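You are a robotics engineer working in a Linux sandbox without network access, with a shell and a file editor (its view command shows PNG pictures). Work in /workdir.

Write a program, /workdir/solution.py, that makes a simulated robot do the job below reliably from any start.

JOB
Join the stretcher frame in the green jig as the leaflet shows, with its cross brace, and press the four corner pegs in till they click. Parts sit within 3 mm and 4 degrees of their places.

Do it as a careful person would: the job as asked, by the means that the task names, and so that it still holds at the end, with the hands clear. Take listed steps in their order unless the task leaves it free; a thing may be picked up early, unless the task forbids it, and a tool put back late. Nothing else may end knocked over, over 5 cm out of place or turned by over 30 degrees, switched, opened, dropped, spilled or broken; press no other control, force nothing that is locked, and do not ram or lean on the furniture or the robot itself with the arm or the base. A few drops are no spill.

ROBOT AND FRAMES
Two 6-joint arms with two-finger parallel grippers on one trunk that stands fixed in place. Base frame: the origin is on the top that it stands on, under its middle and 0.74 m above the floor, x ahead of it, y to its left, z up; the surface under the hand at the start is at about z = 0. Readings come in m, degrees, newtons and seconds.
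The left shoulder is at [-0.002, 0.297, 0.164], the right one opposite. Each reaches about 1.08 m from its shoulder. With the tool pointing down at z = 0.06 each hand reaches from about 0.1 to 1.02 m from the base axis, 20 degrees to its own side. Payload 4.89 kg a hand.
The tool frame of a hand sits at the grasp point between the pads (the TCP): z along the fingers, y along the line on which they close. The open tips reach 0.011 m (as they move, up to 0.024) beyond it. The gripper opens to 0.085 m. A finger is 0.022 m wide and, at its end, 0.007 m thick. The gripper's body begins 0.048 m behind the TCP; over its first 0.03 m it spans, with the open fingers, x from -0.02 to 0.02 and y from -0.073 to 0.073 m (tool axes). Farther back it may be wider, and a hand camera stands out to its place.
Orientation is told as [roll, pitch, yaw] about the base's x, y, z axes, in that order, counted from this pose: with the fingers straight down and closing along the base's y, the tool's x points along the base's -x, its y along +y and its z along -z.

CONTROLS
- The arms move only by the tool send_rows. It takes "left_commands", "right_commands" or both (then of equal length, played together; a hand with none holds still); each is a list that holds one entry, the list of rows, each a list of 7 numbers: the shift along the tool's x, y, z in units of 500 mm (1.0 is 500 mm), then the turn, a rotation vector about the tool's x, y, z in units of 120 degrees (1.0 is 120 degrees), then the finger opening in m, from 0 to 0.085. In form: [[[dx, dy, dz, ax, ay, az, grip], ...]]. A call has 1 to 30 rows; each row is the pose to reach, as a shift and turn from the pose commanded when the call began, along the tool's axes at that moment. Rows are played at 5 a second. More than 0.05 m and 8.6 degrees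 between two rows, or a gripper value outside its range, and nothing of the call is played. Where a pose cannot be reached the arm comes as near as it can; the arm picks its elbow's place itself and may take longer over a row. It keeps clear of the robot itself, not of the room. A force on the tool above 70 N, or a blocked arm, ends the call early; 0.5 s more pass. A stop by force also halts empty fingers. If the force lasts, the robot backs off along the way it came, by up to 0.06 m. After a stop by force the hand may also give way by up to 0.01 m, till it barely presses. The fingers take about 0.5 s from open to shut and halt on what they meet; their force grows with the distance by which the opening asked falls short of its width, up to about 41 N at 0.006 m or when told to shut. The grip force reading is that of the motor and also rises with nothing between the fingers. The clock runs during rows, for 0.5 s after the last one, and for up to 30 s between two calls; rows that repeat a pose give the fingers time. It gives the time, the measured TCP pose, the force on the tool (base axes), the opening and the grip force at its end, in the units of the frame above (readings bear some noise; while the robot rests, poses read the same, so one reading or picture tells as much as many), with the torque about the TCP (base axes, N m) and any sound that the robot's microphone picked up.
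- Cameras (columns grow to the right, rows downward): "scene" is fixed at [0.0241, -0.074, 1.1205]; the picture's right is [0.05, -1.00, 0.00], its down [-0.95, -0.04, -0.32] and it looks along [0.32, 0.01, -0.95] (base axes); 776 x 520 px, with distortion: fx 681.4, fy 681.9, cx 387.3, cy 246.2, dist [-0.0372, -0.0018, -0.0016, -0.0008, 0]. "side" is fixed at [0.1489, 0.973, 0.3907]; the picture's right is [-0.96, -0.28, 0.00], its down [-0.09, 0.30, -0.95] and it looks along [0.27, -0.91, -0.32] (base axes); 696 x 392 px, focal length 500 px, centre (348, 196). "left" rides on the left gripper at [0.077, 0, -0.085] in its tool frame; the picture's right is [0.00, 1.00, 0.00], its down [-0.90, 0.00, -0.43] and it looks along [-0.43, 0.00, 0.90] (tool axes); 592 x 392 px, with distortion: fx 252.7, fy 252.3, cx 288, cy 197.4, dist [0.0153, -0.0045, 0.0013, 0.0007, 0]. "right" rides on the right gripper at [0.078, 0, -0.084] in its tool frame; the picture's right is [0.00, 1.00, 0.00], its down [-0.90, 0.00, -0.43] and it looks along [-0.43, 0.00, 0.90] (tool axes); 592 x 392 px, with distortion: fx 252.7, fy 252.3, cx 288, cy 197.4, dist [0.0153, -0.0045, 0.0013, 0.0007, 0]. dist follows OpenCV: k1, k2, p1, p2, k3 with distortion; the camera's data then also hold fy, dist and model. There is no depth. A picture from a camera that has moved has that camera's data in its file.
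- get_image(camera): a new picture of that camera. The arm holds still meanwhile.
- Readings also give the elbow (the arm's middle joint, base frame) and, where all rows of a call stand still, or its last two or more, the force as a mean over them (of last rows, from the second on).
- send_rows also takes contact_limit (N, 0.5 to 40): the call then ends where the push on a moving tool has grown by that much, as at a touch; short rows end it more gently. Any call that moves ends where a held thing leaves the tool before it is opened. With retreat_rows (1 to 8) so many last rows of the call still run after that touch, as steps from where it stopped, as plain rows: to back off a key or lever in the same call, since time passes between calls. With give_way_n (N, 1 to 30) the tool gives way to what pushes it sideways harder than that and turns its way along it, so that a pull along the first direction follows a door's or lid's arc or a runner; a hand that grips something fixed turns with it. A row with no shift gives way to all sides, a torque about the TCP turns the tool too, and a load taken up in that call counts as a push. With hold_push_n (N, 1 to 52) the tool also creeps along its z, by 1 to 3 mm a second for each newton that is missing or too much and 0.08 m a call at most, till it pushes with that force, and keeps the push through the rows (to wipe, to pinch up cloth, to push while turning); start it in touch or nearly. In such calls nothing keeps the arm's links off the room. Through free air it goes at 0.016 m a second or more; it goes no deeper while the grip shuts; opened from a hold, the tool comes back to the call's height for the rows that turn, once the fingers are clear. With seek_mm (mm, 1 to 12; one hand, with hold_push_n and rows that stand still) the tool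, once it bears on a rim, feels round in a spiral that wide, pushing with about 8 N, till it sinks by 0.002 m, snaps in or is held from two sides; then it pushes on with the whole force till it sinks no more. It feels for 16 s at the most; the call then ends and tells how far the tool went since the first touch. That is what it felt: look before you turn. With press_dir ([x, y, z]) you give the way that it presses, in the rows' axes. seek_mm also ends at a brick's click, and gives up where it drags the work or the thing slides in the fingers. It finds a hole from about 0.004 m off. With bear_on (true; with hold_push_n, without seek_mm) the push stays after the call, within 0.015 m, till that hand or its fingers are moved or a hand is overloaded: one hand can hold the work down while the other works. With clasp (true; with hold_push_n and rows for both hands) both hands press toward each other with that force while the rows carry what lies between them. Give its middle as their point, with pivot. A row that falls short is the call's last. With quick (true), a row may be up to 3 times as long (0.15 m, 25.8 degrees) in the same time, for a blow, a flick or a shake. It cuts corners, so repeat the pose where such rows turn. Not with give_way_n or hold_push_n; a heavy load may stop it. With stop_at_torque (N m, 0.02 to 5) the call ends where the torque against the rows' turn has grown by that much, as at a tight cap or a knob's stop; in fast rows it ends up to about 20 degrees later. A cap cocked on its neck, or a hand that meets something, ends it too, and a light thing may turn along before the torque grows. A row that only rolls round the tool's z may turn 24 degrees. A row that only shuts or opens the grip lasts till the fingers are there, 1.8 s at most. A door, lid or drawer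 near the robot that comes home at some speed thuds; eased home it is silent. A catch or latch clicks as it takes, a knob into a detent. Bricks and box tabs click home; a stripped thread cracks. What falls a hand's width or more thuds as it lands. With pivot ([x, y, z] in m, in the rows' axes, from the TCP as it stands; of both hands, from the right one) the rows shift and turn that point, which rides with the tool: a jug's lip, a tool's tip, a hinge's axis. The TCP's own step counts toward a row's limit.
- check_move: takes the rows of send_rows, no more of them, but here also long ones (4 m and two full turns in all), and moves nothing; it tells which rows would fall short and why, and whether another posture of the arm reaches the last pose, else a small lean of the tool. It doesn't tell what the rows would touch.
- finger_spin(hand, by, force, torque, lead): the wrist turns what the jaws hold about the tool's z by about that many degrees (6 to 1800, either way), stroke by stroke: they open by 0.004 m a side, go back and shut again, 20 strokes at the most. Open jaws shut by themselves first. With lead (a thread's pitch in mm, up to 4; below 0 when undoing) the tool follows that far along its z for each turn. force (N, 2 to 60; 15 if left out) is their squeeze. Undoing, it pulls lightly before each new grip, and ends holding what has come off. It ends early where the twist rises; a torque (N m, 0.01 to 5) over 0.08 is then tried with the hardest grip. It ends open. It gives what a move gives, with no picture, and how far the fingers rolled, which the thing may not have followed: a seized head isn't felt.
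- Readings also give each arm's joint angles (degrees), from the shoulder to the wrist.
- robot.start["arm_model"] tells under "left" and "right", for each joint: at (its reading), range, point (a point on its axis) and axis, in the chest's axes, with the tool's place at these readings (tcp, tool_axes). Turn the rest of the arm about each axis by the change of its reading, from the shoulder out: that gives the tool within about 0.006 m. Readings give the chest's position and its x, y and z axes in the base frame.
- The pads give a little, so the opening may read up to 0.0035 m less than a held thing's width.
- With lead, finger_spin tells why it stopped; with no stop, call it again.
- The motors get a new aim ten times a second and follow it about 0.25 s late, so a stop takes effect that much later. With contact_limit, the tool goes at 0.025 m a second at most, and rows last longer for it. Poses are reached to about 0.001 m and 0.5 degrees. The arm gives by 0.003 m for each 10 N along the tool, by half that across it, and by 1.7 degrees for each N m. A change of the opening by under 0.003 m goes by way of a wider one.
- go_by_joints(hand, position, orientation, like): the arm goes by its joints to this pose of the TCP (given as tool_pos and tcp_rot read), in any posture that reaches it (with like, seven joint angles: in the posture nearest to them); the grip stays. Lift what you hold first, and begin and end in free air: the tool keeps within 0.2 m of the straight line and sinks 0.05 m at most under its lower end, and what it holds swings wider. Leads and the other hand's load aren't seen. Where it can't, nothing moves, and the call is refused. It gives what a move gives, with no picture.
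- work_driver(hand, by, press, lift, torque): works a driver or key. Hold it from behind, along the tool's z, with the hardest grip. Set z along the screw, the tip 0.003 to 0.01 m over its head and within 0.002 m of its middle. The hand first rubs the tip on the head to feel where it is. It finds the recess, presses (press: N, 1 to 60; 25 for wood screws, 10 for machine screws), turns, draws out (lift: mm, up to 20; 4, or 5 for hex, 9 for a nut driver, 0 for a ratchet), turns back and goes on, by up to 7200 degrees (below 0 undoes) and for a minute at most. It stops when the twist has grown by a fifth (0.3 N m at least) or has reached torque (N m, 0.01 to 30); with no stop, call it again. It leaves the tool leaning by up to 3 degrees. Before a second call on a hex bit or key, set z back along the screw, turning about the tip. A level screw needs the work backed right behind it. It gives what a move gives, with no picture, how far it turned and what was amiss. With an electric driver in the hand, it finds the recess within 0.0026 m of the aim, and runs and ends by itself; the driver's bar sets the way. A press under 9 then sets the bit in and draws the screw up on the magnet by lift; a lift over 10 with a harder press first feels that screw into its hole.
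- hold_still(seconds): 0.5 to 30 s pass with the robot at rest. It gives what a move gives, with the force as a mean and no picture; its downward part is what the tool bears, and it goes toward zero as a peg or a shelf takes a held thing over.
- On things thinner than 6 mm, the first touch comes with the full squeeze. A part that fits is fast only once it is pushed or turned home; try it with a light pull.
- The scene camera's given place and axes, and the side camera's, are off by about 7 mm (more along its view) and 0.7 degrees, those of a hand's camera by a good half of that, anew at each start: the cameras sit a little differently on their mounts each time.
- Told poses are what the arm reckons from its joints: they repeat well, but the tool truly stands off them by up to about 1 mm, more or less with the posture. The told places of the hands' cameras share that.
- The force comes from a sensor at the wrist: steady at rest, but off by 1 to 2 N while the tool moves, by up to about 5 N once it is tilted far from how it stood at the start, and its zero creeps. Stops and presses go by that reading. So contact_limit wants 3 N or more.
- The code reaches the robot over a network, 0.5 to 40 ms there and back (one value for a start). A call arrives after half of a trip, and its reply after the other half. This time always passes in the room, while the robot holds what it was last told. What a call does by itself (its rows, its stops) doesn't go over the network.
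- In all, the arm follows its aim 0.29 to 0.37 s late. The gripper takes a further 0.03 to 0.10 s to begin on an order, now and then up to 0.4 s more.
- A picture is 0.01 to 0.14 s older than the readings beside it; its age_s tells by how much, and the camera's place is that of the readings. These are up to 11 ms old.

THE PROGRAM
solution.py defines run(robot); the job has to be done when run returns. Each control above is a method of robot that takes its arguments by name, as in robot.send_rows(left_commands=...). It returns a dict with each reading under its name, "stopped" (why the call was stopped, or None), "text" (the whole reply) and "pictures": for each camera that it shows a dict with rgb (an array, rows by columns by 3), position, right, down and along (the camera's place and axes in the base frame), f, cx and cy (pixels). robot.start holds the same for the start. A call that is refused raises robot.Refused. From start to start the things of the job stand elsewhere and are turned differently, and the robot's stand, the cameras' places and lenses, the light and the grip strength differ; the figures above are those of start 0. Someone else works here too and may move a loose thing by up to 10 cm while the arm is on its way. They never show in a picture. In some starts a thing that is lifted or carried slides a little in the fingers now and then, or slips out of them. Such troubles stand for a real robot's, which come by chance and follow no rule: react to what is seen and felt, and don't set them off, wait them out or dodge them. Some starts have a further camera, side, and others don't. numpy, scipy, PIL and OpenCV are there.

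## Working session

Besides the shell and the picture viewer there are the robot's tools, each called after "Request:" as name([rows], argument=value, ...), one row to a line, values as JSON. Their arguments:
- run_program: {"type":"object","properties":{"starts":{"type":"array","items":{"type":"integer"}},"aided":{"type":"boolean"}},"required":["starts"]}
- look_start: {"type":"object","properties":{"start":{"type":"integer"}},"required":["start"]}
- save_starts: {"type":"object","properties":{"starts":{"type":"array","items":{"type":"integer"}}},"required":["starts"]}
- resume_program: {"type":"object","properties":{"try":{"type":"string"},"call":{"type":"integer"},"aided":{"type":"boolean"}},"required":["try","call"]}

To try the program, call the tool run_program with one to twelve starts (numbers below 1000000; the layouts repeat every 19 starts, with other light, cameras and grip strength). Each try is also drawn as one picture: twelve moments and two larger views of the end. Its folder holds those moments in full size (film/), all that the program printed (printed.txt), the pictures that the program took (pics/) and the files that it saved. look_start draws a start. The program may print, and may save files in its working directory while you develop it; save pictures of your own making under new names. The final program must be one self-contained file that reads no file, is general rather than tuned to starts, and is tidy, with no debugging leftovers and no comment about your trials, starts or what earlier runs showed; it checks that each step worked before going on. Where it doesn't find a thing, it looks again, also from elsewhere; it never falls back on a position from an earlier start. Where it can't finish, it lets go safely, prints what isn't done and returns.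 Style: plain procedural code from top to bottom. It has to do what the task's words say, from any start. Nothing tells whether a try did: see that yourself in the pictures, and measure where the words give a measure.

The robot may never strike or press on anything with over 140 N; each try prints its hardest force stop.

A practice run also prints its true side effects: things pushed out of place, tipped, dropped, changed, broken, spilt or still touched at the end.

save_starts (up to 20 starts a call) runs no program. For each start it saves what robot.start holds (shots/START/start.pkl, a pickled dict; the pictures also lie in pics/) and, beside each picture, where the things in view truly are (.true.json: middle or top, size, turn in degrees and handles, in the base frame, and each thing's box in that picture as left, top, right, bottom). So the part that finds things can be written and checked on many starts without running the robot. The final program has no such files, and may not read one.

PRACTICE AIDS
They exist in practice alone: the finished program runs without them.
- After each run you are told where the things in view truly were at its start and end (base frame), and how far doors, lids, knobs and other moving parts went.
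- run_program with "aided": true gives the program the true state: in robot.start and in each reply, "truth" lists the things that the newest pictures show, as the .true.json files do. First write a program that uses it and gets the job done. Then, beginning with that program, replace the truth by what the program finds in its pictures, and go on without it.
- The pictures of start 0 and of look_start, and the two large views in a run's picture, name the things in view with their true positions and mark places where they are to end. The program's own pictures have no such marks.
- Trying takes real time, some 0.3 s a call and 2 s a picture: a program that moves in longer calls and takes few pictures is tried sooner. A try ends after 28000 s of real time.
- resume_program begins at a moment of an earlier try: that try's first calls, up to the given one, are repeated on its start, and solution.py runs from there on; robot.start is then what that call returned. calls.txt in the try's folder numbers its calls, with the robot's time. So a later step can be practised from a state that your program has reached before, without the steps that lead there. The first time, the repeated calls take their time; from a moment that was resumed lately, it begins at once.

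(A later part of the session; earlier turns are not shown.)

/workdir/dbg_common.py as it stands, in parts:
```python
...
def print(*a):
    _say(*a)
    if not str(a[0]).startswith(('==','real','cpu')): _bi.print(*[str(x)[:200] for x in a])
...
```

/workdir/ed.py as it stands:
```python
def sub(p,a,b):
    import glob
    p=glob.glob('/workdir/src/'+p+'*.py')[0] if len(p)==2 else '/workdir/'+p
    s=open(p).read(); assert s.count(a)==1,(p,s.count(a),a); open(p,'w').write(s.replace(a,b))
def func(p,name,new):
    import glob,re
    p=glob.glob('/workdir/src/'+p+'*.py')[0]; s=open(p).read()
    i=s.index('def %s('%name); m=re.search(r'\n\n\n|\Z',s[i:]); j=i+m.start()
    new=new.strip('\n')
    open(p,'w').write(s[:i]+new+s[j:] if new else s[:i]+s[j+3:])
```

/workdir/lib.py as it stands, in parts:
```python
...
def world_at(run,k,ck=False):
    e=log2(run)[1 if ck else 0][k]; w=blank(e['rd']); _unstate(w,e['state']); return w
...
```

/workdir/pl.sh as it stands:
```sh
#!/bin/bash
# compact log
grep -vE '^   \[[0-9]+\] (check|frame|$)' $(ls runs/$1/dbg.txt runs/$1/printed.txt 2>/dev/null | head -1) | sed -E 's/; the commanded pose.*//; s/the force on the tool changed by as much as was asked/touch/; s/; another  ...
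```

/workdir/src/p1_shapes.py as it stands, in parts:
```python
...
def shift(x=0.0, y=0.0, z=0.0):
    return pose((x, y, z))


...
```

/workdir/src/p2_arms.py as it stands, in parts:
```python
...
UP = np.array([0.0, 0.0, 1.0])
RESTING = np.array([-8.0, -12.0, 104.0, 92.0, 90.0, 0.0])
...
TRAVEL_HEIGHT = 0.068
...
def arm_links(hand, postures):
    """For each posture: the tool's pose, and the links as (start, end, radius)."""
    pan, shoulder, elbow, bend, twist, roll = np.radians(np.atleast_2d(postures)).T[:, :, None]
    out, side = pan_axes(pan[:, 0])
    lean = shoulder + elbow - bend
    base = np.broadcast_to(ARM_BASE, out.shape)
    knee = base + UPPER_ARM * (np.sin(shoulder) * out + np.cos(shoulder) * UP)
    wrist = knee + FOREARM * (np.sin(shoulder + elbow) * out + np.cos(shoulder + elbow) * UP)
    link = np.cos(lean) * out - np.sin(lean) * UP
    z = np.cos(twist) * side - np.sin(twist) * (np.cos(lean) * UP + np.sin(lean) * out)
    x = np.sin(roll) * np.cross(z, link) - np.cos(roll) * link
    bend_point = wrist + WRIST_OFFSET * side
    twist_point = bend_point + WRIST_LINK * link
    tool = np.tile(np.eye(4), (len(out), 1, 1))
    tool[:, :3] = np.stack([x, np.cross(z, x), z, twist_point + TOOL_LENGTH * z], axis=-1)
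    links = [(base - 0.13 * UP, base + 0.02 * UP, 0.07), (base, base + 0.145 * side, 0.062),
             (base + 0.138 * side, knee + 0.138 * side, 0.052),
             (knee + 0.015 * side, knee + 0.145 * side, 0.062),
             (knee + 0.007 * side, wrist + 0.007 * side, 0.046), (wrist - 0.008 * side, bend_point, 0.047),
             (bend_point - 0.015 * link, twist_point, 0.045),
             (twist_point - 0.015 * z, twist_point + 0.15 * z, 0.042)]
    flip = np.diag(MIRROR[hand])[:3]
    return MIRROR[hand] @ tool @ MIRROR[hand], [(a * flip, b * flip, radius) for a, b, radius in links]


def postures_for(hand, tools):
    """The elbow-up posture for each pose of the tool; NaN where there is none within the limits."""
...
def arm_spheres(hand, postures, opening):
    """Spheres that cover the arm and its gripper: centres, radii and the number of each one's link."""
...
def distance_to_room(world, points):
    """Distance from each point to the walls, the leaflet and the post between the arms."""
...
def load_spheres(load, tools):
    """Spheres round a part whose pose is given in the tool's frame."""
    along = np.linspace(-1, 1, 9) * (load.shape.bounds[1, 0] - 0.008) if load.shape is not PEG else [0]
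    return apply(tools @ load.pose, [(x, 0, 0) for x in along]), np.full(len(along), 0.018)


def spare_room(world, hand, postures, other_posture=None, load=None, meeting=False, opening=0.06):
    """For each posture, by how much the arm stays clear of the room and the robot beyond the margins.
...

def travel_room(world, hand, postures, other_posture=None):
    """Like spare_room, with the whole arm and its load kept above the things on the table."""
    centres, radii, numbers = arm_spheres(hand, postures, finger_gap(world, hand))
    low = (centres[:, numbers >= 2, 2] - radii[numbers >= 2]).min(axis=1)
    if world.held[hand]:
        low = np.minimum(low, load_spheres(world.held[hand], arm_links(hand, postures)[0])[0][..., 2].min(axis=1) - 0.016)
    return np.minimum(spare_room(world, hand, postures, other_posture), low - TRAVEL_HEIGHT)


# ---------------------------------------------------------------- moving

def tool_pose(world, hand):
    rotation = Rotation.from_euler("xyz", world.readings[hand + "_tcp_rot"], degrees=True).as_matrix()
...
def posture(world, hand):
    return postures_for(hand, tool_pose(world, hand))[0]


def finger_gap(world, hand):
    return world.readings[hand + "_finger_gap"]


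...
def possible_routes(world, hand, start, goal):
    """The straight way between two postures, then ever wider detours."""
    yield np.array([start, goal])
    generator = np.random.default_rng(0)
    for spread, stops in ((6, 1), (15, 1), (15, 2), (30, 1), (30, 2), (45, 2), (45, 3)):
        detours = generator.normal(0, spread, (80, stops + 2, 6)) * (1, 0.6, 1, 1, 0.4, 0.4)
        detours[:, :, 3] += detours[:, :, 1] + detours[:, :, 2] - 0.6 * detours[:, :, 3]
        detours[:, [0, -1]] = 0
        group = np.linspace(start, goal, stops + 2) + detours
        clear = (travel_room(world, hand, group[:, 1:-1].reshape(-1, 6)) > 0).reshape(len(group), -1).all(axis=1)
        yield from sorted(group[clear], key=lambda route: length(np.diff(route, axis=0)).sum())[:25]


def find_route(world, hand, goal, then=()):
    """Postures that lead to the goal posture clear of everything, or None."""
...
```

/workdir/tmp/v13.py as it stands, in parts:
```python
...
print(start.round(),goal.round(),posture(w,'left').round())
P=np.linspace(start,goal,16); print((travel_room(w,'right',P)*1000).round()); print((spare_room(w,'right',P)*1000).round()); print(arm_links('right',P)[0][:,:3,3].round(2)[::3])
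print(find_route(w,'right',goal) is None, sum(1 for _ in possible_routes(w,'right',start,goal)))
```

```bash
cd /workdir; cat src/p5*.py; cat lib.py; cat dbg_common.py
```

```text
# ---------------------------------------------------------------- finding the loose parts

PART_COUNTS = ((LONG_BAR, 2), (BRACE, 1), (SHORT_BAR, 2), (PEG, 4))
SEARCH_STEP, SEARCH_HEIGHT, DIRECTIONS = 0.0025, 0.025, 8
RESTING_HEIGHTS = (-0.005, 0.0, 0.014, 0.024, 0.034, 0.052)
FAIR_FIT, GOOD_FIT = 0.58, 0.75


def edge_maps(rgb, usable):
    """For each direction of the normal: near 1 on an edge, near 0 a few pixels away from any."""
    across, down = (cv2.Sobel(rgb, -1, *order, ksize=1) for order in ((1, 0), (0, 1)))
    xx, xy, yy = (np.mean(a * b, axis=-1) for a, b in ((across, across), (across, down), (down, down)))
    strength, angle = np.sqrt(xx + yy) / (rgb.mean(axis=-1) + 25), np.arctan2(2 * xy, xx - yy) / 2
    here = np.indices(strength.shape)[::-1].transpose(1, 2, 0)
    step = np.stack([np.cos(angle), np.sin(angle)], axis=-1)
    crest = (strength >= read_at(strength, here + step)) & (strength >= read_at(strength, here - step))
    trust = np.clip((strength - 0.03) / 0.05, 0, 1) * crest * (usable > 0.9)
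    maps = []
    for k in range(DIRECTIONS):
        edges = (trust * np.clip(np.cos(2 * angle - 2 * np.pi * k / DIRECTIONS) * 4 - 2.5, 0, 1)).astype(np.float32)
        spread = [weight * cv2.dilate(edges, cv2.getStructuringElement(cv2.MORPH_ELLIPSE, (size, size)))
                  for size, weight in ((1, 1.0), (3, 0.85), (5, 0.55), (7, 0.25))]
        maps.append(np.max(spread, axis=0))
    return np.stack(maps, axis=-1)


def rough_scores(views, shape, poses):
    """For each pose of the shape, by how much its edge samples find edges in the views."""
    samples, scores = shape.samples, np.zeros(len(poses))
    for view in views:
        if view.edges is None:
            view.edges = (edge_maps(view.rgb, view.free) - 0.35 * view.free[..., None]).astype(np.float16)
        local = (inverse(camera_pose(view)) @ poses).astype(np.float32)
        which, sample = np.nonzero(facing_samples(samples, inverse(local)[:, :3, 3]))
        pixels, ahead = (to_pixels(view, apply(local, samples[:, 0] + step * samples[:, 1])[which, sample])
                         for step in (0, 0.001))
        direction = np.arctan2(*(ahead - pixels).T[::-1]) * DIRECTIONS / np.pi + DIRECTIONS / 2
        column, row = np.clip(pixels.round(), 0, np.array(view.free.shape[::-1]) - 1).astype(int).T
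        scores += np.bincount(which, view.edges[row, column, direction.round().astype(int) % DIRECTIONS], len(poses))
    return scores


def seen_from_above(world, view, centre, radius):
    """The view drawn on a level grid: the grid's points, colours, and where a new part could show."""
    unexplained, eye = view.free.copy(), camera_pose(view)[:3, 3]
    for item in known_things(world):
        samples = visible_samples(view, item, [])
        ends = [project(view, apply(item.pose, samples[:, 0] + step * samples[:, 1])) for step in (-0.011, 0.011)]
        cv2.polylines(unexplained, list(np.stack(ends, axis=1).round().astype(np.int32)), False, 0, 5)
    for step in (0.02, SEARCH_STEP):
        ticks = np.arange(-radius, radius, step)
        grid = np.stack(np.meshgrid(centre[0] + ticks, centre[1] + ticks, [SEARCH_HEIGHT]), axis=-1)[:, :, 0]
        pixels, back = project(view, grid), inverse(world.leaflet.pose)
        usable = ~rays_hit(apply(back, grid.reshape(-1, 3)), apply(back, eye), LEAFLET.boxes, behind=True)
        usable = usable.reshape(grid.shape[:2]) & on_the_table(world, grid) & (unit(eye - grid)[..., 2] > 0.6)
        usable = usable * read_at(unexplained, pixels)
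        if step > SEARCH_STEP and usable.any():
            centre = (grid[usable > 0].min(axis=0) + grid[usable > 0].max(axis=0)) / 2
            radius = min(radius, length(grid[usable > 0] - centre).max() + 0.02)
    return grid, read_at(view.rgb, pixels), usable


def on_the_table(world, points):
    x, y = points[..., 0], points[..., 1]
    return (x > -0.05) & (x < world.far_wall - 0.025) & (y > world.right_wall + 0.02) & (y < world.board.pose[1, 3] + 0.68)


def peaks_of(scores, size, least):
    return np.nonzero((scores >= cv2.dilate(scores, np.ones((size, size)))) & (scores > least))


def peg_hints(grid, rgb, usable):
    """Small reddish spots, as (score, shapes, points)."""
    redness = np.log((rgb[..., 0] + 10) / (rgb[..., 1] + 10)).clip(0.15)
    spots = cv2.GaussianBlur(redness, (0, 0), 1.5) - cv2.GaussianBlur(redness, (0, 0), 6)
    scores = spots * cv2.GaussianBlur(usable, (0, 0), 2)
    return [(scores[k] * 4, (PEG,), grid[k][None]) for k in zip(*peaks_of(scores, 9, 0.06))]


def bar_hints(grid, rgb, usable):
    """Pairs of long parallel edges with cross edges at their ends, as (score, shapes, both ends)."""
    maps, size = cv2.split(edge_maps(rgb, usable)), len(grid)
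    hints = []
    for angle in np.arange(0, 180, 2.5):
        rotation = cv2.getRotationMatrix2D((size / 2, size / 2), angle, 1)
        ends, sides = (cv2.warpAffine(maps[(round(angle * DIRECTIONS / 180) + k) % DIRECTIONS], rotation, (size, size))
                       for k in (0, DIRECTIONS // 2))
        ends = cv2.dilate(cv2.blur(ends, (1, 7)), np.ones((1, 5)))
        for shapes in ((LONG_BAR,), (SHORT_BAR, BRACE)):
            half = round(shapes[0].bounds[1, 0] / SEARCH_STEP)
            lines = cv2.blur(sides, (2 * half, 1))
            scores = np.max([np.minimum(np.roll(lines, gap, 0), np.roll(lines, -gap, 0)) for gap in (4, 5, 6, 7)], axis=0)
            scores *= 0.6 + 0.25 * (np.roll(ends, half, 1) + np.roll(ends, -half, 1))
            for row, column in zip(*peaks_of(scores, 21, 0.3)):
                spot = grid[0, 0] + SEARCH_STEP * np.append(cv2.invertAffineTransform(rotation) @ (column, row, 1), 0)
                hints.append((scores[row, column], shapes, spot + np.outer((-1, 1), radial(angle)) * half * SEARCH_STEP))
    return hints


def on_sight_line(eye, point, height):
    return eye + (point - eye) * (height - eye[2]) / (point[2] - eye[2])


def guesses_for(shape, eye, points):
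    """The ways in which the shape could lie so that it shows at the points."""
    guesses = []
    if shape is PEG:
        stances = [(np.eye(4), SHAFT_LENGTH), (turn("x", 180), HEAD_HEIGHT)]
        stances += [(turn("z", angle) @ turn("x", 90), HEAD_RADIUS) for angle in range(0, 360, 30)]
        for (rotation, height), base in product(stances, RESTING_HEIGHTS[1:]):
            head = on_sight_line(eye, points[0], base + height + rotation[2, 2] * 0.004)
            guesses.append(pose(head) @ rotation @ shift(z=-0.004))
        return np.array(guesses)
    for roll, bases in product(range(0, 360, 45), product(RESTING_HEIGHTS, repeat=2)):
        half = np.abs(radial(roll)[:2]) @ shape.bounds[1, :0:-1]
        first, second = (on_sight_line(eye, point, base + 1.6 * half) - 0.6 * half * UP for point, base in zip(points, bases))
        along = unit(second - first)
        across = unit(np.cross(UP, along))
        guesses.append(pose((first + second) / 2, np.transpose([along, across, np.cross(along, across)])) @ turn("x", roll))
    return np.array(guesses)


def likely_poses(views, shape, guesses):
    """The best few different poses, from a random search round the guesses."""
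    generator = np.random.default_rng(0)
    spread = np.array((0.002, 0.002, 0.002, 0.1, 0.1, 0) if shape is PEG else (0.006, 0.004, 0.003, 0.06, 0.01, 0.015))
    for copies, keep, scale in ((5, 40, 1.0), (15, 30, 0.7), (15, 30, 0.4)):
        twists = generator.normal(0, 1, (len(guesses) * copies, 6)) * spread * scale
        twists[::copies] = 0
        nudges = np.tile(np.eye(4), (len(twists), 1, 1))
        nudges[:, :3, :3], nudges[:, :3, 3] = Rotation.from_rotvec(twists[:, 3:]).as_matrix(), twists[:, :3]
        guesses = np.repeat(guesses, copies, axis=0) @ nudges
        guesses = guesses[np.argsort(-rough_scores(views, shape, guesses))]
        stance = np.round(guesses[:, :3, 2] * 1.4) @ (1, 3, 9)
        rank = np.array([np.sum(stance[:k] == stance[k]) for k in range(len(guesses))])
        guesses, rank = guesses[rank < keep // 4][:keep], rank[rank < keep // 4][:keep]
    return guesses[rank == 0][:3]


def best_views(views, item, count):
    """The views that show the item best."""
    points = apply(item.pose, item.shape.samples[::5, 0])

    def worth(view):
        sight = camera_pose(view)[:3, 3] - item.pose[:3, 3]
        return read_at(view.free, project(view, points)).mean() * np.sqrt(view.focal[0] / length(sight)) * sight[2] / length(sight)
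    ranked = sorted(views, key=worth, reverse=True)[:count]
    return [view for view in ranked if worth(view) > 0.35 * worth(ranked[0])]


def lying_spread(part):
    """How the pose of a resting part may be wrong: hardly at all in height and slope if it lies flat."""
    upright = np.abs(part.pose[2, :3])
    if upright.max() < 0.9999:
        return np.array([0.01, 0.01, 0.01, 0.05, 0.05, 0.05])
    return np.concatenate([np.where(upright > 0.9, 0.0002, 0.01), np.where(upright > 0.9, 0.15, 0.002)])


def lay_flat(world, part):
    """Puts a part that nearly lies flat on something exactly so. Tells whether it rests on anything."""
    others, surface = known_things(world, part), part.shape.surface
    axis = np.abs(part.pose[2, :3]).argmax()
    top = part.pose[:3, axis] * np.sign(part.pose[2, axis])
    if part.shape is PEG and axis < 2:
        part.pose = part.pose @ turn("z", np.degrees(np.arctan2(part.pose[2, 1], part.pose[2, 0])))
        top = (part.pose @ turn("y", -PEG_SLOPE * (part.pose[2, 2] > 0.15)))[:3, 0]
    level = pose(part.pose[:3, 3], Rotation.from_rotvec(np.cross(top, UP)).as_matrix() @ part.pose[:3, :3])
    drops = np.arange(-0.006, 0.0061, 0.0005)
    gaps = distance_to_things(apply(level, surface) + drops[:, None, None] * UP, others).min(axis=1)
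    swing = length(apply(level, surface) - apply(part.pose, surface)).max()
    if swing < 0.0045 and gaps[0] < 0 < gaps[-1]:
        part.pose = shift(z=np.interp(0, np.maximum.accumulate(gaps), drops)) @ level
        return True
    points = apply(part.pose, surface)
    gaps = distance_to_things(points, others)
    return abs(gaps.min()) < 0.0045 and (part.shape is PEG or np.ptp(points[gaps < 0.0045, 2]) > 0.006)


def follow_hint(world, views, eye, shapes, points):
    """The part that explains a hint best, or None."""
    found, others = [], known_things(world)
    for shape in shapes:
        guesses = guesses_for(shape, eye, points)
        chosen = best_views(views, thing(shape, guesses[7]), 4)
        for place in likely_poses(chosen[:3], shape, guesses) if len(chosen) > 1 else ():
            part = thing(shape, place)
            if refit(chosen, part, others, reaches=(4, 3, 2))[0] > 0.4 and lay_flat(world, part):
                part.fit, count = refit(chosen, part, others, lying_spread(part), (3, 2))
                part.merit = (part.fit - 0.45) * count
                lay_flat(world, part)
                found += [part] if part.fit > FAIR_FIT and part.merit > 12 else []
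    return max(found, key=lambda part: part.merit, default=None)


def is_missing(world, shape):
    have = [part for part in world.joined + world.loose + list(world.held.values()) if part and part.shape is shape]
    return any(kind is shape and len(have) < count for kind, count in PART_COUNTS)


def is_taken(world, points):
    """Whether a known part lies at one of the points."""
    return any(box_distance(apply(inverse(part.pose), points), part.shape.boxes).min() < 0.004
               for part in world.loose + world.joined)


def search_views(world, views, centre, radius, more_views=()):
    """Adds the missing parts that the views show round the centre to the loose parts."""
    hints = []
    for view in views:
        above = seen_from_above(world, view, centre, radius)
        bars = bar_hints(*above) if any(is_missing(world, shape) for shape in (LONG_BAR, SHORT_BAR, BRACE)) else []
        hints += [(*hint, camera_pose(view)[:3, 3]) for hint in peg_hints(*above) + bars]
    tried, doubtful = [], []
    for _, shapes, points, eye in sorted(hints, key=lambda hint: -hint[0]):
        middle = points.mean(axis=0)
        repeats = [other for kinds, spot, other in tried if kinds[0] is shapes[0] and length(spot - middle) < 0.03]
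        if (not any(is_missing(world, shape) for shape in shapes) or len(tried) > 36 or len(repeats) > 1
                or any(length(other - eye) < 0.01 for other in repeats)
                or is_taken(world, np.array([on_sight_line(eye, middle, z) for z in np.arange(0, 0.07, 0.005)]))):
            continue
        tried.append((shapes, middle, eye))
        part = follow_hint(world, [*views, *more_views], eye, shapes, points)
        if part and part.fit > GOOD_FIT and is_missing(world, part.shape) and not is_taken(world, part.pose[None, :3, 3]):
            world.loose.append(part)
            dbg("found", part.shape.name, part.pose[:3, 3], part.pose[2, :3].round(2), "%.2f" % part.fit)
        elif part:
            doubtful.append(part)
    for part in sorted(doubtful, key=lambda part: -part.fit):
        if is_missing(world, part.shape) and not is_taken(world, part.pose[None, :3, 3]):
            world.loose.append(part)
            dbg("doubtful", part.shape.name, part.pose[:3, 3], part.pose[2, :3].round(2), "%.2f" % part.fit)


def part_points(part):
    low, high = part.shape.bounds[:, 0] * 1.15
    return apply(part.pose, [(x, y, 0) for x in np.linspace(low, high, 7) for y in (-0.02, 0.02)])


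def forget_moved_parts(world, views):
    """Strikes out the loose parts that the views should show and do not."""
    for part in list(world.loose):
        trial = thing(part.shape, part.pose)
        share, count = refit(views, trial, known_things(world, part), lying_spread(part) * 0.3, (5, 3, 2))
        if share < 0.4 and count > (14 if part.shape is PEG else 35):
            world.loose = [other for other in world.loose if other is not part]
            world.lost.append(part)
            dbg("forgot", part.shape.name, part.pose[:3, 3], "%.2f" % share, count)


def search_round(world, centre, reach, distance):
    """Looks at a place from two sides and brings the loose parts there up to date."""
    views = look_from_two_sides(world, patch(shift(*centre[:2], 0.02), reach, reach), distance)
    forget_moved_parts(world, views)
    search_views(world, views, centre, reach + 0.2)


def survey(world, earlier, distance):
    """Looks over the table, zone by zone, and finds the loose parts."""
    views = []
    for x, y, half_x, half_y in ((0.02, 0.38, 0.2, 0.2), (0.08, -0.38, 0.18, 0.2), (-0.16, -0.22, 0.1, 0.22)):
        views += look_from_two_sides(world, patch(world.board.pose @ shift(x, y), half_x, half_y), distance, views)
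    views.append(take_view(world, "scene"))
    if earlier:
        refine_cameras(world, earlier + views)
    forget_moved_parts(world, views[-1:])
    search_views(world, views, world.board.pose[:3, 3], 0.7, earlier)


def search_for_lost(world):
    """Looks round the places from which parts have gone."""
    while world.lost:
        part = world.lost.pop()
        for reach, distance in ((0.08, 0.2), (0.17, 0.3)):
            if is_missing(world, part.shape):
                search_round(world, part.pose[:3, 3], reach, distance)
        dbg("searched for", part.shape.name, part.pose[:3, 3], "still missing" if is_missing(world, part.shape) else "found")


def search_everywhere(world, shape):
    """Looks for a missing part all over the table, and then piece by piece."""
    survey(world, [], 0.26)
    for y, x in product((-0.22, 0, -0.46, 0.22, 0.46), (-0.02, -0.22, 0.2)):
        spot = apply(world.board.pose, (x, y, 0))
        if is_missing(world, shape) and on_the_table(world, spot) and (x < 0.1 or abs(y) > 0.2):
            search_round(world, spot, 0.12, 0.22)
    if is_missing(world, shape):
        world.frame_in_doubt = True
        raise Setback("a %s cannot be found" % shape.name)


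def look_closely(world, old):
    """Measures a loose part anew from close by, and what lies round it. None if it has gone."""
    shape, views, part = old.shape, [], None
    ends = apply(old.pose, [(0, 0, 0.004)] if shape is PEG else [(x, 0, 0.003) for x in shape.bounds[:, 0]])
    world.loose = [other for other in world.loose if other is not old]
    world.lost.append(old)
    while len(views) < 2 or (part and part.fit < GOOD_FIT and len(views) < 4):
        views.append(look_at(world, part_points(old), 0.17 if shape is PEG else 0.2, views))
        part = follow_hint(world, views, camera_pose(views[-1])[:3, 3], (shape,), ends)
    forget_moved_parts(world, views)
    if part and not is_taken(world, part.pose[None, :3, 3]):
        part.tries = old.tries + 1
        world.loose.append(part)
        world.lost = [other for other in world.lost if other is not old]
    else:
        dbg("not confirmed", shape.name, old.pose[:3, 3], part and part.fit, views[0].number)
        part = None
    if any(is_missing(world, kind) for kind, _ in PART_COUNTS):
        search_views(world, views, old.pose[:3, 3], 0.3)
    return part


import glob as _g
exec(''.join(open(f).read() for f in sorted(_g.glob('/workdir/src/p*.py'))))
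np.set_printoptions(precision=4,suppress=True,linewidth=200)
def blank(readings):
    return Record(robot=None,readings=readings,opening={h:0.085 for h in HANDS},held={h:None for h in HANDS},heard='',mounts={},joined=[],loose=[],lost=[],refused={h:[] for h in HANDS},room_margin=0.015)
def draw(view,items,scale=1.5,others=None):
    im=np.clip(view.rgb[:,:,::-1]*(0.6+0.4*view.free[...,None]),0,255).astype(np.uint8)
    im=cv2.resize(im,None,fx=scale,fy=scale,interpolation=cv2.INTER_CUBIC)
    for it in items:
        m=match_edges(view,it,items if others is None else others,2)
        if not m: continue
        px=project(view,apply(it.pose,m.points)); ok=m.trust*np.exp(-(m.offsets/1.3)**4)>0.5
        for p,o in zip(px,ok): cv2.circle(im,tuple(((p+0.5)*scale-0.5).round().astype(int).tolist()),1,(255,255,0) if o else (0,0,255),-1)
    return im
def sheet(ims,cols,path='/workdir/tmp/a.png'):
    h=max(i.shape[0] for i in ims); w=max(i.shape[1] for i in ims)
    ims=[cv2.copyMakeBorder(i,0,h-i.shape[0],0,w-i.shape[1],0) for i in ims]
    while len(ims)%cols: ims.append(ims[0]*0)
    cv2.imwrite(path,np.vstack([np.hstack(ims[i:i+cols]) for i in range(0,len(ims),cols)]))
import pickle,time,truth as TR
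def load(path):
    L,mounts,poses,rw,fw=pickle.load(open(path+'/log.pkl','rb'))[:5]
    w=blank(None); w.mounts={k:Record(pose=p) for k,p in mounts.items()}
    w.jig=thing(JIG,poses['jig']); w.board=thing(BOARD,poses['board']); w.leaflet=thing(LEAFLET,poses['leaflet']); w.right_wall=rw; w.far_wall=fw
    V=[]
    for k,l in enumerate(L):
        w.readings=l['rd']; p=dict(l['pic']); p['rgb']=cv2.imdecode(np.frombuffer(l['png'],np.uint8),1)
        V.append(make_view(w,l['cam'],p)); V[-1].number=k
    return w,V
NAMES={'long bar':'long stretcher bar','short bar':'short stretcher bar','cross brace':'cross brace','peg':'corner peg'}
def compare(parts,s):
    T=[t for t in TR.truth(s%19) if t['name'] in NAMES.values()]
    for p in parts:
        c=apply(p.pose,p.shape.bounds.mean(0)); t=min(T,key=lambda t:length(c-t['centre'])+(t['name']!=NAMES[p.shape.name])*0.01); t['hit']=1
        e=(c-t['centre'])*1000; tilt=np.degrees(np.arccos(np.clip(p.pose[2,2],-1,1)))
        bad=length(e)>3 or abs(tilt-t['tilt'])>8 or t['name']!=NAMES[p.shape.name]
        print('  ','BAD' if bad else '   ',p.shape.name,c.round(3),'err',e.round(1),'tilt',round(tilt),t['tilt'],'fit',round(getattr(p,'fit',0),2))
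    for t in T:
        if 'hit' not in t: print('   MISSED',t['name'],t['centre'],t['tilt'])
def true_world(s):
    st=TR.start(s); w=blank(st); w.lost=[]; T=TR.truth(s); g=lambda n:[t for t in T if t['name']==n]
    w.robot=Record(start=st); w.mounts={c:told_mount(w,c) for c in st['pictures']}
    b=np.array((g('stretcher work board') or [dict(centre=[.359,.098,0])])[0]['centre']); l=(g('stretcher leaflet') or [dict(centre=[.634,.133])])[0]['centre']; j=g('stretcher jig')[0]
    w.board=thing(BOARD,shift(b[0],b[1],.014)); w.jig=thing(JIG,shift(*j['centre'][:2],.034)@turn('z',j['yaw']))
    w.leaflet=thing(LEAFLET,shift(l[0]-.0965,l[1],.005)@turn('y',30)); w.right_wall=b[1]-.635; w.far_wall=b[0]+.375
    for t in T:
        for sh,_ in PART_COUNTS:
            if NAMES[sh.name]!=t['name']: continue
            P=shift(*t['centre'])@turn('z',t['yaw']); opts=[P@turn(a,k*t['tilt']) for a in ('x','y') for k in (1,-1)]
            if sh is PEG: opts=[o@shift(z=.0025) for o in opts]
            if t['tilt']==90: opts=opts[:2]
            def bad(o): return abs(distance_to_things(apply(o,sh.surface),[w.board,w.jig]).min())
            p=thing(sh,min(opts,key=bad)); lay_flat(w,p); p.true=t; w.loose.append(p)
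    return w

_SH={s.name:s for s in (LONG_BAR,SHORT_BAR,BRACE,PEG,JIG,BOARD,LEAFLET)}
_pk=pickle
_d=open('/workdir/dbg_common.py').read()
exec(_d[_d.index('def tw('):_d.index('def _rd(')])
_cache={}
def log2(run):
    if run not in _cache: _cache[run]=pickle.load(open('/workdir/runs/%s/log2.pkl'%run,'rb'))
    return _cache[run]
def world_at(run,k,ck=False):
    e=log2(run)[1 if ck else 0][k]; w=blank(e['rd']); _unstate(w,e['state']); return w
def view_of(run,k,mounts=None):
    l=log2(run)[0][k]; w=world_at(run,k)
    if mounts: w.mounts=mounts
    p=dict(l['pic']); p['rgb']=cv2.imdecode(np.frombuffer(l['png'],np.uint8),1)
    v=make_view(w,l['cam'],p,l.get('close',any(w.held.values()) and l['cam']!='scene')); v.number=k; return v
def things_at(run,k):
    w=world_at(run,k)
    return [x for x in [w.board,w.jig]+w.joined+w.loose if x]+[thing(h.shape,tool_pose(w,n)@h.pose) for n,h in w.held.items() if h]
def show(run,ks,cols=2,scale=1.3,marks=True):
    ims=[]
    for k in ks:
        im=draw(view_of(run,k),things_at(run,k) if marks else [],scale); cv2.putText(im,str(k),(5,20),0,0.7,(255,255,255),2); ims.append(im)
    sheet(ims,cols)
def dbg(*a): print('   ',*a)
def crop(run,k,point,items=None,half=55,scale=4,gamma=0.8,text=''):
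    v=view_of(run,k); im=draw(v,items or [],scale,[]); im=cv2.copyMakeBorder(im,*[half*scale]*4,0)
    c=(np.clip(project(v,np.array(point,float)[None])[0],0,np.array(v.free.shape[::-1])-1)*scale).astype(int)
    im=im[c[1]:c[1]+2*half*scale,c[0]:c[0]+2*half*scale].copy(); im=(255*(im/255)**gamma).astype(np.uint8)
    cv2.putText(im,'%s %d %s %s'%(run[4:],k,v.camera,text),(5,20),0,0.55,(255,255,0),2); return im


# ======== development only
import pickle as _pk, time as _tm, base64 as _b64, traceback as _tb
np.set_printoptions(precision=4,suppress=True,linewidth=200)
_LOG=[]; _CK=[]; _W=[None]; _T0=_tm.process_time()
_SH={s.name:s for s in (LONG_BAR,SHORT_BAR,BRACE,PEG,JIG,BOARD,LEAFLET)}
import builtins as _bi
_F=open('dbg.txt','w')
def _say(*a): _bi.print(*a,file=_F,flush=True)
def print(*a):
    _say(*a)
    if not str(a[0]).startswith(('==','real','cpu')): _bi.print(*[str(x)[:200] for x in a])
def dbg(*a): _say('   [%.0f]'%(_W[0].readings['t'] if _W[0] else 0),*a)
def tw(m,at=np.eye(4)):
    t=to_twist(inverse(at)@m@at); return 'mm %s deg %s'%((t[:3]*1000).round(1),np.degrees(t[3:]).round(1))
def _dump(x):
    if x is None: return None
    d=dict(vars(x)); d['shape']=x.shape.name
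    if 'seat' in d: d['seat']=[k for k,s in enumerate(SEATS[x.shape.name]) if s is x.seat][0]
    return d
def _undump(d):
    if d is None: return None
    x=Record(**d); x.shape=_SH[d['shape']]
    if 'seat' in d: x.seat=SEATS[d['shape']][d['seat']]
    return x
def _state(w):
    d={k:v for k,v in vars(w).items() if k not in('robot','calibration','readings','held','mounts','joined','loose','jig','board','leaflet')}
    d['lost']=[_dump(x) for x in w.lost]
    d.update(held={h:_dump(x) for h,x in w.held.items()},mounts={k:m.pose for k,m in w.mounts.items()},joined=[_dump(x) for x in w.joined],loose=[_dump(x) for x in w.loose])
    d.update({k:_dump(getattr(w,k,None)) for k in('jig','board','leaflet')})
    return _pk.loads(_pk.dumps(d))
def _unstate(w,d):
    vars(w).update(_pk.loads(_pk.dumps(d)))
    w.held={h:_undump(x) for h,x in d['held'].items()}; w.mounts={k:Record(pose=p) for k,p in d['mounts'].items()}
    w.joined=[_undump(x) for x in d['joined']]; w.loose=[_undump(x) for x in d['loose']]; w.lost=[_undump(x) for x in d.get('lost',[])]
    for k in('jig','board','leaflet'): setattr(w,k,_undump(d[k]))
def _rd(w): return {k:x for k,x in w.readings.items() if k not in('pictures','arm_model','text')}
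def restore(world):
    _W[0]=world
    if _RESUME: world.surveyed=True; world.calibration=[1]; _unstate(world,_pk.loads(_b64.b64decode(_RESUME)))
    return bool(_RESUME)
def checkpoint(world):
    _CK.append(dict(t=world.readings['t'],state=_state(world),rd=_rd(world)))
    if len(_CK)>_MAXSTALL and len(_CK[-_MAXSTALL]['state']['joined'])>=len(world.joined): raise RuntimeError('stalled')
    print('== checkpoint',len(_CK)-1,'t',world.readings['t'],'cpu %.0f'%(_tm.process_time()-_T0),'pics',len(_LOG),'joined',len(world.joined),'loose',len(world.loose),{h:x.shape.name for h,x in world.held.items() if x})
_make_view=make_view
def make_view(world,camera,picture,close):
    v=_make_view(world,camera,picture,close); v.number=len(_LOG)
    _LOG.append(dict(close=close,cam=camera,pic={k:x for k,x in picture.items() if k!='rgb'},png=cv2.imencode('.png',np.asarray(picture['rgb']))[1].tobytes(),rd=_rd(world),state=_state(world)))
    return v
_told=told_mount
def told_mount(world,camera): return None if _RESUME else _told(world,camera)
_play=play
def play(world,hand,tools,**options):
    a=tool_pose(world,hand)
    try: r=_play(world,hand,tools,**options)
    except Setback:
        print('PLAY-SHORT',world.readings['text'][:700].replace('\n',' | ')); raise
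    d=apart(tool_pose(world,hand),tools[-1])
    if (r and not options) or (not r and (d[0]>0.007 or d[1]>1)):
        print('PLAY',hand,len(tools),'short by',np.round(d,4),'joints',world.readings[hand+'_joint angles'],'other',posture(world,OTHER[hand]).round(),'\n  ',world.readings['stopped'])
    if world.readings.get('heard') and 'snap' not in str(world.readings.get('heard')): dbg('HEARD',world.readings['heard'])
    return r
_agrees=robot_agrees
def robot_agrees(world,hand,tools,then):
    r=_agrees(world,hand,tools,then)
    if not r:
        some=[tools[k] for k in np.unique(np.linspace(0,len(tools)-1,26).round().astype(int))]+list(then)
        dbg('ROBOT DISAGREES',hand,len(some),len(then),postures_for(hand,np.array(some))[::9].round().tolist(),posture(world,OTHER[hand]).round(),world.robot.check_move(**as_rows(world,hand,tool_pose(world,hand),some))['text'].split('(',1)[-1][:200])
        _DIS.append(1)
        if len(_DIS)>_MAXDIS: raise RuntimeError('too many')
    return r
_run=run
_TIMES={}
class _Timed:
    def __init__(s,r): s.r=r; s.start=r.start; s.Refused=r.Refused
    def __getattr__(s,n):
        def f(**k):
            t=_tm.time()
            try: return getattr(s.r,n)(**k)
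            finally: e=_TIMES.setdefault(n,[0,0]); e[0]+=1; e[1]+=round(_tm.time()-t,2)
        return f
def run(robot):
    t0=_tm.time()
    try: _run(_Timed(robot))
    finally:
        print('real %.0f'%(_tm.time()-t0),{k:(a,round(b)) for k,(a,b) in _TIMES.items()},_tm.strftime('%H:%M:%S',_tm.gmtime(t0)))
        _pk.dump((_LOG,_CK),open('log2.pkl','wb')); print('cpu',_tm.process_time()-_T0,'pics',len(_LOG))
_RESUME=None; _DIS=[]; _MAXDIS=30; _MAXSTALL=30
```

```bash
cd /workdir; cp -r src src_bak22; grep -n -i "meet\|no clear way\|checkpoint" runs/022_start56/dbg.txt | sed -n 1,60p | cut -c1-200
```

```text
1:== checkpoint 0 t 0.0 cpu 0 pics 0 joined 0 loose 0 {}
2:== checkpoint 1 t 64.0 cpu 3 pics 10 joined 0 loose 0 {}
12:== checkpoint 2 t 108.8 cpu 13 pics 17 joined 0 loose 9 {}
15:== checkpoint 3 t 155.8 cpu 17 pics 20 joined 0 loose 8 {'right': 'long bar'}
24:== checkpoint 4 t 184.7 cpu 19 pics 23 joined 1 loose 8 {}
27:== checkpoint 5 t 197.6 cpu 19 pics 25 joined 1 loose 8 {}
30:== checkpoint 6 t 250.9 cpu 23 pics 28 joined 1 loose 7 {'left': 'long bar'}
39:== checkpoint 7 t 284.1 cpu 24 pics 31 joined 2 loose 7 {}
43:== checkpoint 8 t 297.6 cpu 24 pics 33 joined 2 loose 7 {}
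46:== checkpoint 9 t 335.3 cpu 28 pics 36 joined 2 loose 6 {'left': 'cross brace'}
48:   [335] meet [0.3322 0.2932 0.2565] [[  3.   3.  97.  48. 104. -57.]] [[ 64.  24. 106. 182. 111. -31.]]
53:== checkpoint 10 t 378.6 cpu 30 pics 40 joined 2 loose 6 {'right': 'cross brace'}
62:== checkpoint 11 t 407.2 cpu 31 pics 43 joined 3 loose 6 {}
67:== checkpoint 12 t 422.1 cpu 32 pics 45 joined 3 loose 6 {}
70:== checkpoint 13 t 452.4 cpu 36 pics 48 joined 3 loose 5 {'right': 'short bar'}
79:== checkpoint 14 t 481.6 cpu 37 pics 51 joined 4 loose 5 {}
85:== checkpoint 15 t 496.6 cpu 38 pics 53 joined 4 loose 5 {}
88:== checkpoint 16 t 534.9 cpu 42 pics 56 joined 4 loose 4 {'left': 'short bar'}
97:== checkpoint 17 t 564.2 cpu 43 pics 59 joined 5 loose 4 {}
104:== checkpoint 18 t 575.9 cpu 44 pics 61 joined 5 loose 4 {}
107:== checkpoint 19 t 601.6 cpu 49 pics 64 joined 5 loose 3 {'left': 'peg'}
117:== checkpoint 20 t 637.3 cpu 50 pics 68 joined 6 loose 3 {}
125:== checkpoint 21 t 649.9 cpu 51 pics 70 joined 6 loose 3 {}
128:== checkpoint 22 t 687.1 cpu 55 pics 73 joined 6 loose 2 {'right': 'peg'}
138:== checkpoint 23 t 719.6 cpu 56 pics 77 joined 7 loose 2 {}
147:== checkpoint 24 t 735.8 cpu 57 pics 79 joined 7 loose 2 {}
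150:== checkpoint 25 t 765.4 cpu 60 pics 82 joined 7 loose 1 {'right': 'peg'}
160:== checkpoint 26 t 798.5 cpu 61 pics 86 joined 8 loose 1 {}
170:== checkpoint 27 t 816.3 cpu 62 pics 88 joined 8 loose 1 {}
172:== checkpoint 28 t 831.7 cpu 63 pics 90 joined 8 loose 0 {}
175:== checkpoint 29 t 839.0 cpu 64 pics 92 joined 8 loose 1 {}
176:   [843] ROBOT DISAGREES right 26 0 [[-4.0, 9.0, 115.0, 86.0, 93.0, -41.0], [33.0, 6.0, 82.0, 63.0, 92.0, -26.0], [69.0, 3.0, 48.0, 41.0, 91.0, -12.0]] [ 12. -30. 123.  92.  75.  86.] row 23: the 
179:== checkpoint 30 t 874.6 cpu 66 pics 95 joined 8 loose 0 {'left': 'peg'}
181:   [875] meet [0.3267 0.2218 0.231 ] [[-46. -16. 139.  42.  44.  13.]] [[ 39.  39. 117. 245.  43. 140.]]
182:Setback: there is no clear way for the right arm.
184:== checkpoint 31 t 885.6 cpu 68 pics 96 joined 8 loose 0 {'left': 'peg'}
186:   [888] meet [0.3267 0.2218 0.231 ] [[-46. -16. 139.  42.  44.  13.]] [[ 39.  39. 117. 245.  43. 140.]]
187:Setback: there is no clear way for the right arm.
189:== checkpoint 32 t 889.8 cpu 69 pics 97 joined 8 loose 0 {'left': 'peg'}
191:   [892] meet [0.3267 0.2218 0.231 ] [[-46. -16. 139.  42.  44.  13.]] [[ 39.  39. 117. 245.  43. 140.]]
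192:Setback: there is no clear way for the right arm.
194:== checkpoint 33 t 894.2 cpu 71 pics 98 joined 8 loose 0 {'left': 'peg'}
196:== checkpoint 34 t 910.3 cpu 72 pics 98 joined 8 loose 1 {}
199:== checkpoint 35 t 938.3 cpu 75 pics 101 joined 8 loose 0 {'left': 'peg'}
201:   [938] meet [0.3267 0.2218 0.231 ] [[-46. -16. 139.  42.  44.  13.]] [[ 39.  39. 117. 245.  43. 140.]]
202:Setback: there is no clear way for the right arm.
204:== checkpoint 36 t 945.9 cpu 76 pics 102 joined 8 loose 0 {'left': 'peg'}
206:   [948] meet [0.3267 0.2218 0.231 ] [[-46. -16. 139.  42.  44.  13.]] [[ 39.  39. 117. 245.  43. 140.]]
207:Setback: there is no clear way for the right arm.
209:== checkpoint 37 t 950.3 cpu 78 pics 103 joined 8 loose 0 {'left': 'peg'}
211:   [952] meet [0.3267 0.2218 0.231 ] [[-46. -16. 139.  42.  44.  13.]] [[ 39.  39. 117. 245.  43. 140.]]
212:Setback: there is no clear way for the right arm.
214:== checkpoint 38 t 954.5 cpu 79 pics 104 joined 8 loose 0 {'left': 'peg'}
216:== checkpoint 39 t 970.7 cpu 81 pics 104 joined 8 loose 1 {}
219:== checkpoint 40 t 998.7 cpu 83 pics 107 joined 8 loose 0 {'left': 'peg'}
221:   [999] meet [0.3267 0.2218 0.231 ] [[-46. -16. 139.  42.  44.  12.]] [[ 39.  39. 117. 245.  43. 140.]]
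222:Setback: there is no clear way for the right arm.
224:== checkpoint 41 t 1006.5 cpu 85 pics 108 joined 8 loose 0 {'left': 'peg'}
226:   [1008] meet [0.3267 0.2218 0.231 ] [[-46. -16. 139.  42.  44.  12.]] [[ 39.  39. 117. 245.  43. 140.]]
227:Setback: there is no clear way for the right arm.
```

```bash
cd /workdir; ./pl.sh 022_start54 170 | tail -45; cat t_moved.py
```

```text
 [1000] drag short bar [0.4775 0. 0.0157] [0.0247 0.0247 0. ] right [ 0.4728 -0.0013 0.0581] [ 0.2 0.05 -0.98]
Setback: there is no clear way for the right arm.
== ck 34 t 999.8 cpu 379 pics 101 joined 4 loose 5 {}
 [1028] drag short bar [0.4775 0.0002 0.0157] [0.0303 0.0175 0. ] left [0.4661 0.0033 0.0586] [ 0.48 -0.13 -0.87]
Setback: there is no clear way for the left arm.
== ck 35 t 1028.1 cpu 402 pics 103 joined 4 loose 5 {}
 [1057] drag short bar [ 0.4774 -0.0003 0.0156] [0.0193 0.0052 0. ] left [ 0.4656 -0.0003 0.0585] [ 0.5 -0. -0.87]
PLAY left 9 short by [0.013 0. ] joints [38.9, 27.2, 0.0, 119.9, 171.2, 108.6, -144.9] other [ -0. 6. 109. 104. 53. -70.] 
 None
 [1084] dragged mm [10.4 -4.6 21. ] deg [ 0. 0. -0.] [-0.2, -1.4, 0.6]
== ck 36 t 1086.3 cpu 422 pics 105 joined 4 loose 5 {}
 [1100] drag short bar [0.4812 0.0001 0.009 ] [0.0247 0.0247 0. ] left [0.4709 0.006 0.044 ] [ 0.43 -0.25 -0.87]
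Setback: there is no clear way for the left arm.
== ck 37 t 1099.8 cpu 435 pics 108 joined 4 loose 5 {}
 [1125] drag short bar [0.4815 0.0001 0.009 ] [0.0303 0.0175 0. ] left [0.4696 0.0001 0.044 ] [ 0.5 -0. -0.87]
Setback: there is no clear way for the left arm.
== ck 38 t 1125.1 cpu 448 pics 110 joined 4 loose 5 {}
 [1143] drag short bar [0.4815 0. 0.009 ] [ 0.0433 -0.025 0. ] left [ 0.47 -0.0031 0.044 ] [ 0.48 0.13 -0.87]
Setback: there is no clear way for the left arm.
== ck 39 t 1143.2 cpu 460 pics 112 joined 4 loose 5 {}
 [1162] drag short bar [0.4814 0.0001 0.009 ] [ 0.0193 -0.0052 0. ] left [ 0.4712 -0.0058 0.044 ] [ 0.43 0.25 -0.87]
Setback: there is no clear way for the left arm.
== ck 40 t 1161.5 cpu 471 pics 114 joined 4 loose 5 {}
 [1179] drag short bar [0.4812 0.0001 0.009 ] [0.01 0.0173 0. ] left [0.4698 0.0032 0.044 ] [ 0.48 -0.13 -0.87]
Setback: there is no clear way for the left arm.
== ck 41 t 1179.2 cpu 484 pics 116 joined 4 loose 5 {}
 [1197] drag short bar [ 0.4813 -0. 0.009 ] [0.0141 0.0141 0. ] left [ 0.4695 -0. 0.044 ] [ 0.5 0. -0.87]
Setback: there is no clear way for the left arm.
== ck 42 t 1197.3 cpu 496 pics 118 joined 4 loose 5 {}
 [1215] drag short bar [0.4814 0. 0.009 ] [ 0.0173 -0.01 0. ] right [0.4711 0.0059 0.044 ] [ 0.43 -0.25 -0.87]
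Setback: there is no clear way for the right arm.
== ck 43 t 1215.4 cpu 507 pics 120 joined 4 loose 5 {}
 [1232] drag short bar [ 0.4814 -0.0001 0.009 ] [0.02 0. 0. ] right [ 0.4712 -0.006 0.044 ] [ 0.43 0.25 -0.87]
Setback: there is no clear way for the right arm.
== ck 44 t 1232.5 cpu 518 pics 122 joined 4 loose 5 {}
 [1250] drag short bar [0.4813 0.0001 0.009 ] [0.0173 0.01 0. ] right [0.4699 0.0032 0.044 ] [ 0.48 -0.13 -0.87]
Setback: there is no clear way for the right arm.
== ck 45 t 1250.0 cpu 529 pics 124 joined 4 loose 5 {}
 [1267] drag short bar [ 0.4813 -0. 0.009 ] [0.0173 0.01 0. ] right [ 0.4699 -0.0031 0.044 ] [ 0.48 0.13 -0.87]
Setback: there is no clear way for the right arm.
== ck 46 t 1267.4 cpu 541 pics 126 joined 4 loose 5 {}
 [1285] drag short bar [ 0.4813 -0. 0.009 ] [0.02 0. 0. ] left [ 0.4698 -0.0031 0.044 ] [ 0.48 0.13 -0.87]
Setback: there is no clear way for the left arm.
real 2012 {'get_image': (128, 159), 'check_move': (128, 111), 'send_rows': (303, 743), 'hold_still': (26, 418)} 02:09:56
cpu 552.1328885160001 pics 128
"""random displacements of parts: is there a pick or a drag that leads to one?"""
from lib import *
import sys
rng=np.random.default_rng(int(sys.argv[1])); n=0; stats={}
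def settle(w,p):
    others=known_things(w,p)
    for base in (0,0.014,0.034):
        pts=apply(p.pose,p.shape.surface); P=shift(z=base-pts[:,2].min())@p.pose; pts=apply(P,p.shape.surface)
        d=distance_to_things(pts,others)
        low=pts[pts[:,2]<base+0.001]
        if d.min()>-0.0005 and (distance_to_things(low,others)<0.001).mean()>0.7 and distance_to_room(w,pts).min()>-0.015 and on_the_table(w,pts).all() and min(length(pts[:,:2]-(0.06,y)).min() for y in (-.42,.42))>0.076:
            p.pose=P; return True
t0=time.time()
while time.time()-t0<float(sys.argv[2]):
    s=rng.integers(19); w=true_world(s); p=w.loose[rng.integers(len(w.loose))]; old=p.pose[:3,3].copy()
    R=turn('z',heading(p.pose)+rng.normal(0,25)) if p.shape is not PEG else turn('z',rng.uniform(0,360))@turn('x',rng.choice([0,0,90,90,180]))
    p.pose=shift(*(old+radial(rng.uniform(0,360))*rng.uniform(0.04,0.1)))@R
    if not settle(w,p): continue
    w.joined=[]; res=None; trail=[p.pose[:3,3].round(3)]
    for k in range(4):
        p.tries=k+1; things=known_things(w,p)
        if any(accesses(w,h,p.shape,[p.pose],things) for h in HANDS): res=k; break
        try:
            way,spots=plan_drag(w,p,things); plan_press(w,spots,(0,-12,12,-30,30,-45,45),things)
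        except Setback: res='nopress'; break
        p.pose=shift(*way)@p.pose; settle(w,p); trail.append(p.pose[:3,3].round(3))
    stats[res]=stats.get(res,0)+1
    if res not in (0,1): print(s,p.shape.name,res,'from',old.round(3),*trail,'head %.0f'%heading(p.pose),p.pose[2,:3].round(1),'wall %.3f %.3f'%(w.right_wall,w.far_wall),flush=True)
print(stats)
```

```bash
cd /workdir; cat > tmp/e1.py <<'EOF'
from ed import *
func('p2','travel_room','''
def travel_room(world, hand, postures, other_posture=None):
    """Like spare_room, with the whole arm and its load kept above the things on the table."""
    centres, radii, numbers = arm_spheres(hand, postures, finger_gap(world, hand))
    gaps = [spare_room(world, hand, postures, other_posture),
            (centres[:, numbers >= 2, 2] - radii[numbers >= 2]).min(axis=1) - TRAVEL_HEIGHT]
    if world.held[hand]:
        centres, radii = load_spheres(world.held[hand], arm_links(hand, postures)[0])
        gaps += [(centres[..., 2] - radii).min(axis=1) - TRAVEL_HEIGHT + 0.002,
                 (distance_to_room(world, centres) - radii).min(axis=1) - 0.02]
    return np.min(gaps, axis=0)
''')
sub('p2','base + 0.02 * UP, 0.07)','base + 0.02 * UP, 0.08)')
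sub('p2','''    yield np.array([start, goal])
    generator = np.random.default_rng(0)
    for spread, stops in ((6, 1), (15, 1), (15, 2), (30, 1), (30, 2), (45, 2), (45, 3)):
        detours = generator.normal(0, spread, (80, stops + 2, 6)) * (1, 0.6, 1, 1, 0.4, 0.4)
        detours[:, :, 3] += detours[:, :, 1] + detours[:, :, 2] - 0.6 * detours[:, :, 3]
        detours[:, [0, -1]] = 0
        group = np.linspace(start, goal, stops + 2) + detours
''','''    yield np.array([start, goal])
    generator = np.random.default_rng(0)
    for spread, stops, by_way_of_rest in ((6, 1, 0), (15, 1, 0), (15, 2, 0), (30, 1, 0), (30, 2, 0), (15, 1, 1),
                                          (15, 3, 1), (45, 2, 0), (30, 3, 1), (45, 3, 0)):
        detours = generator.normal(0, spread, (80, stops + 2, 6)) * (1, 0.6, 1, 1, 0.4, 0.4)
        detours[:, :, 3] += detours[:, :, 1] + detours[:, :, 2] - 0.6 * detours[:, :, 3]
        detours[:, [0, -1]] = 0
        nearness = 1 - np.abs(np.linspace(-1, 1, stops + 2))
        group = np.linspace(start, goal, stops + 2) + detours + by_way_of_rest * np.outer(nearness, RESTING - (start + goal) / 2)
''')
EOF
python tmp/e1.py; cat > tmp/t1.py <<'EOF'
from lib import *
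def robot_agrees(*a): return True
import lib; lib.robot_agrees=robot_agrees
w=world_at('022_start56',31,True)
print(posture(w,'left').round(),posture(w,'right').round(),w.room_margin)
goal=np.array([39,39,117,245,43,140.])
T=arm_links('right',goal)[0][0]@shift(z=-0.09); goal=postures_for('right',T)[0]; print(goal)
print(travel_room(w,'right',np.array([posture(w,'right'),goal,RESTING])))
t=time.time(); r=find_route(w,'right',goal); print(time.time()-t, None if r is None else r[::10].round())
EOF
python tmp/t1.py
```

```text
[-59. -11. 133.  40.  57.  10.] [98.  2. 22. 24. 90. -0.] 0.015000000000000003
[ 28.4946  34.4205 129.8549 253.0059  32.4967 139.6606]
[0.027  0.0091 0.0009]
0.4125189781188965 [[ 98.   2.  22.  24.  90.  -0.]
 [ 73.  -3.  38.  37.  89.  -0.]
 [ 49.  -8.  55.  50.  89.  -0.]
 [ 24. -13.  71.  63.  89.  -0.]
 [ 25.  -7.  79.  88.  81.  18.]
 [ 25.  -0.  86. 112.  74.  36.]
 [ 26.   6.  94. 137.  67.  54.]
 [ 26.  12. 102. 162.  59.  72.]
 [ 27.  18. 109. 186.  52.  91.]
 [ 28.  24. 117. 211.  45. 109.]
 [ 28.  30. 124. 236.  38. 127.]]
```

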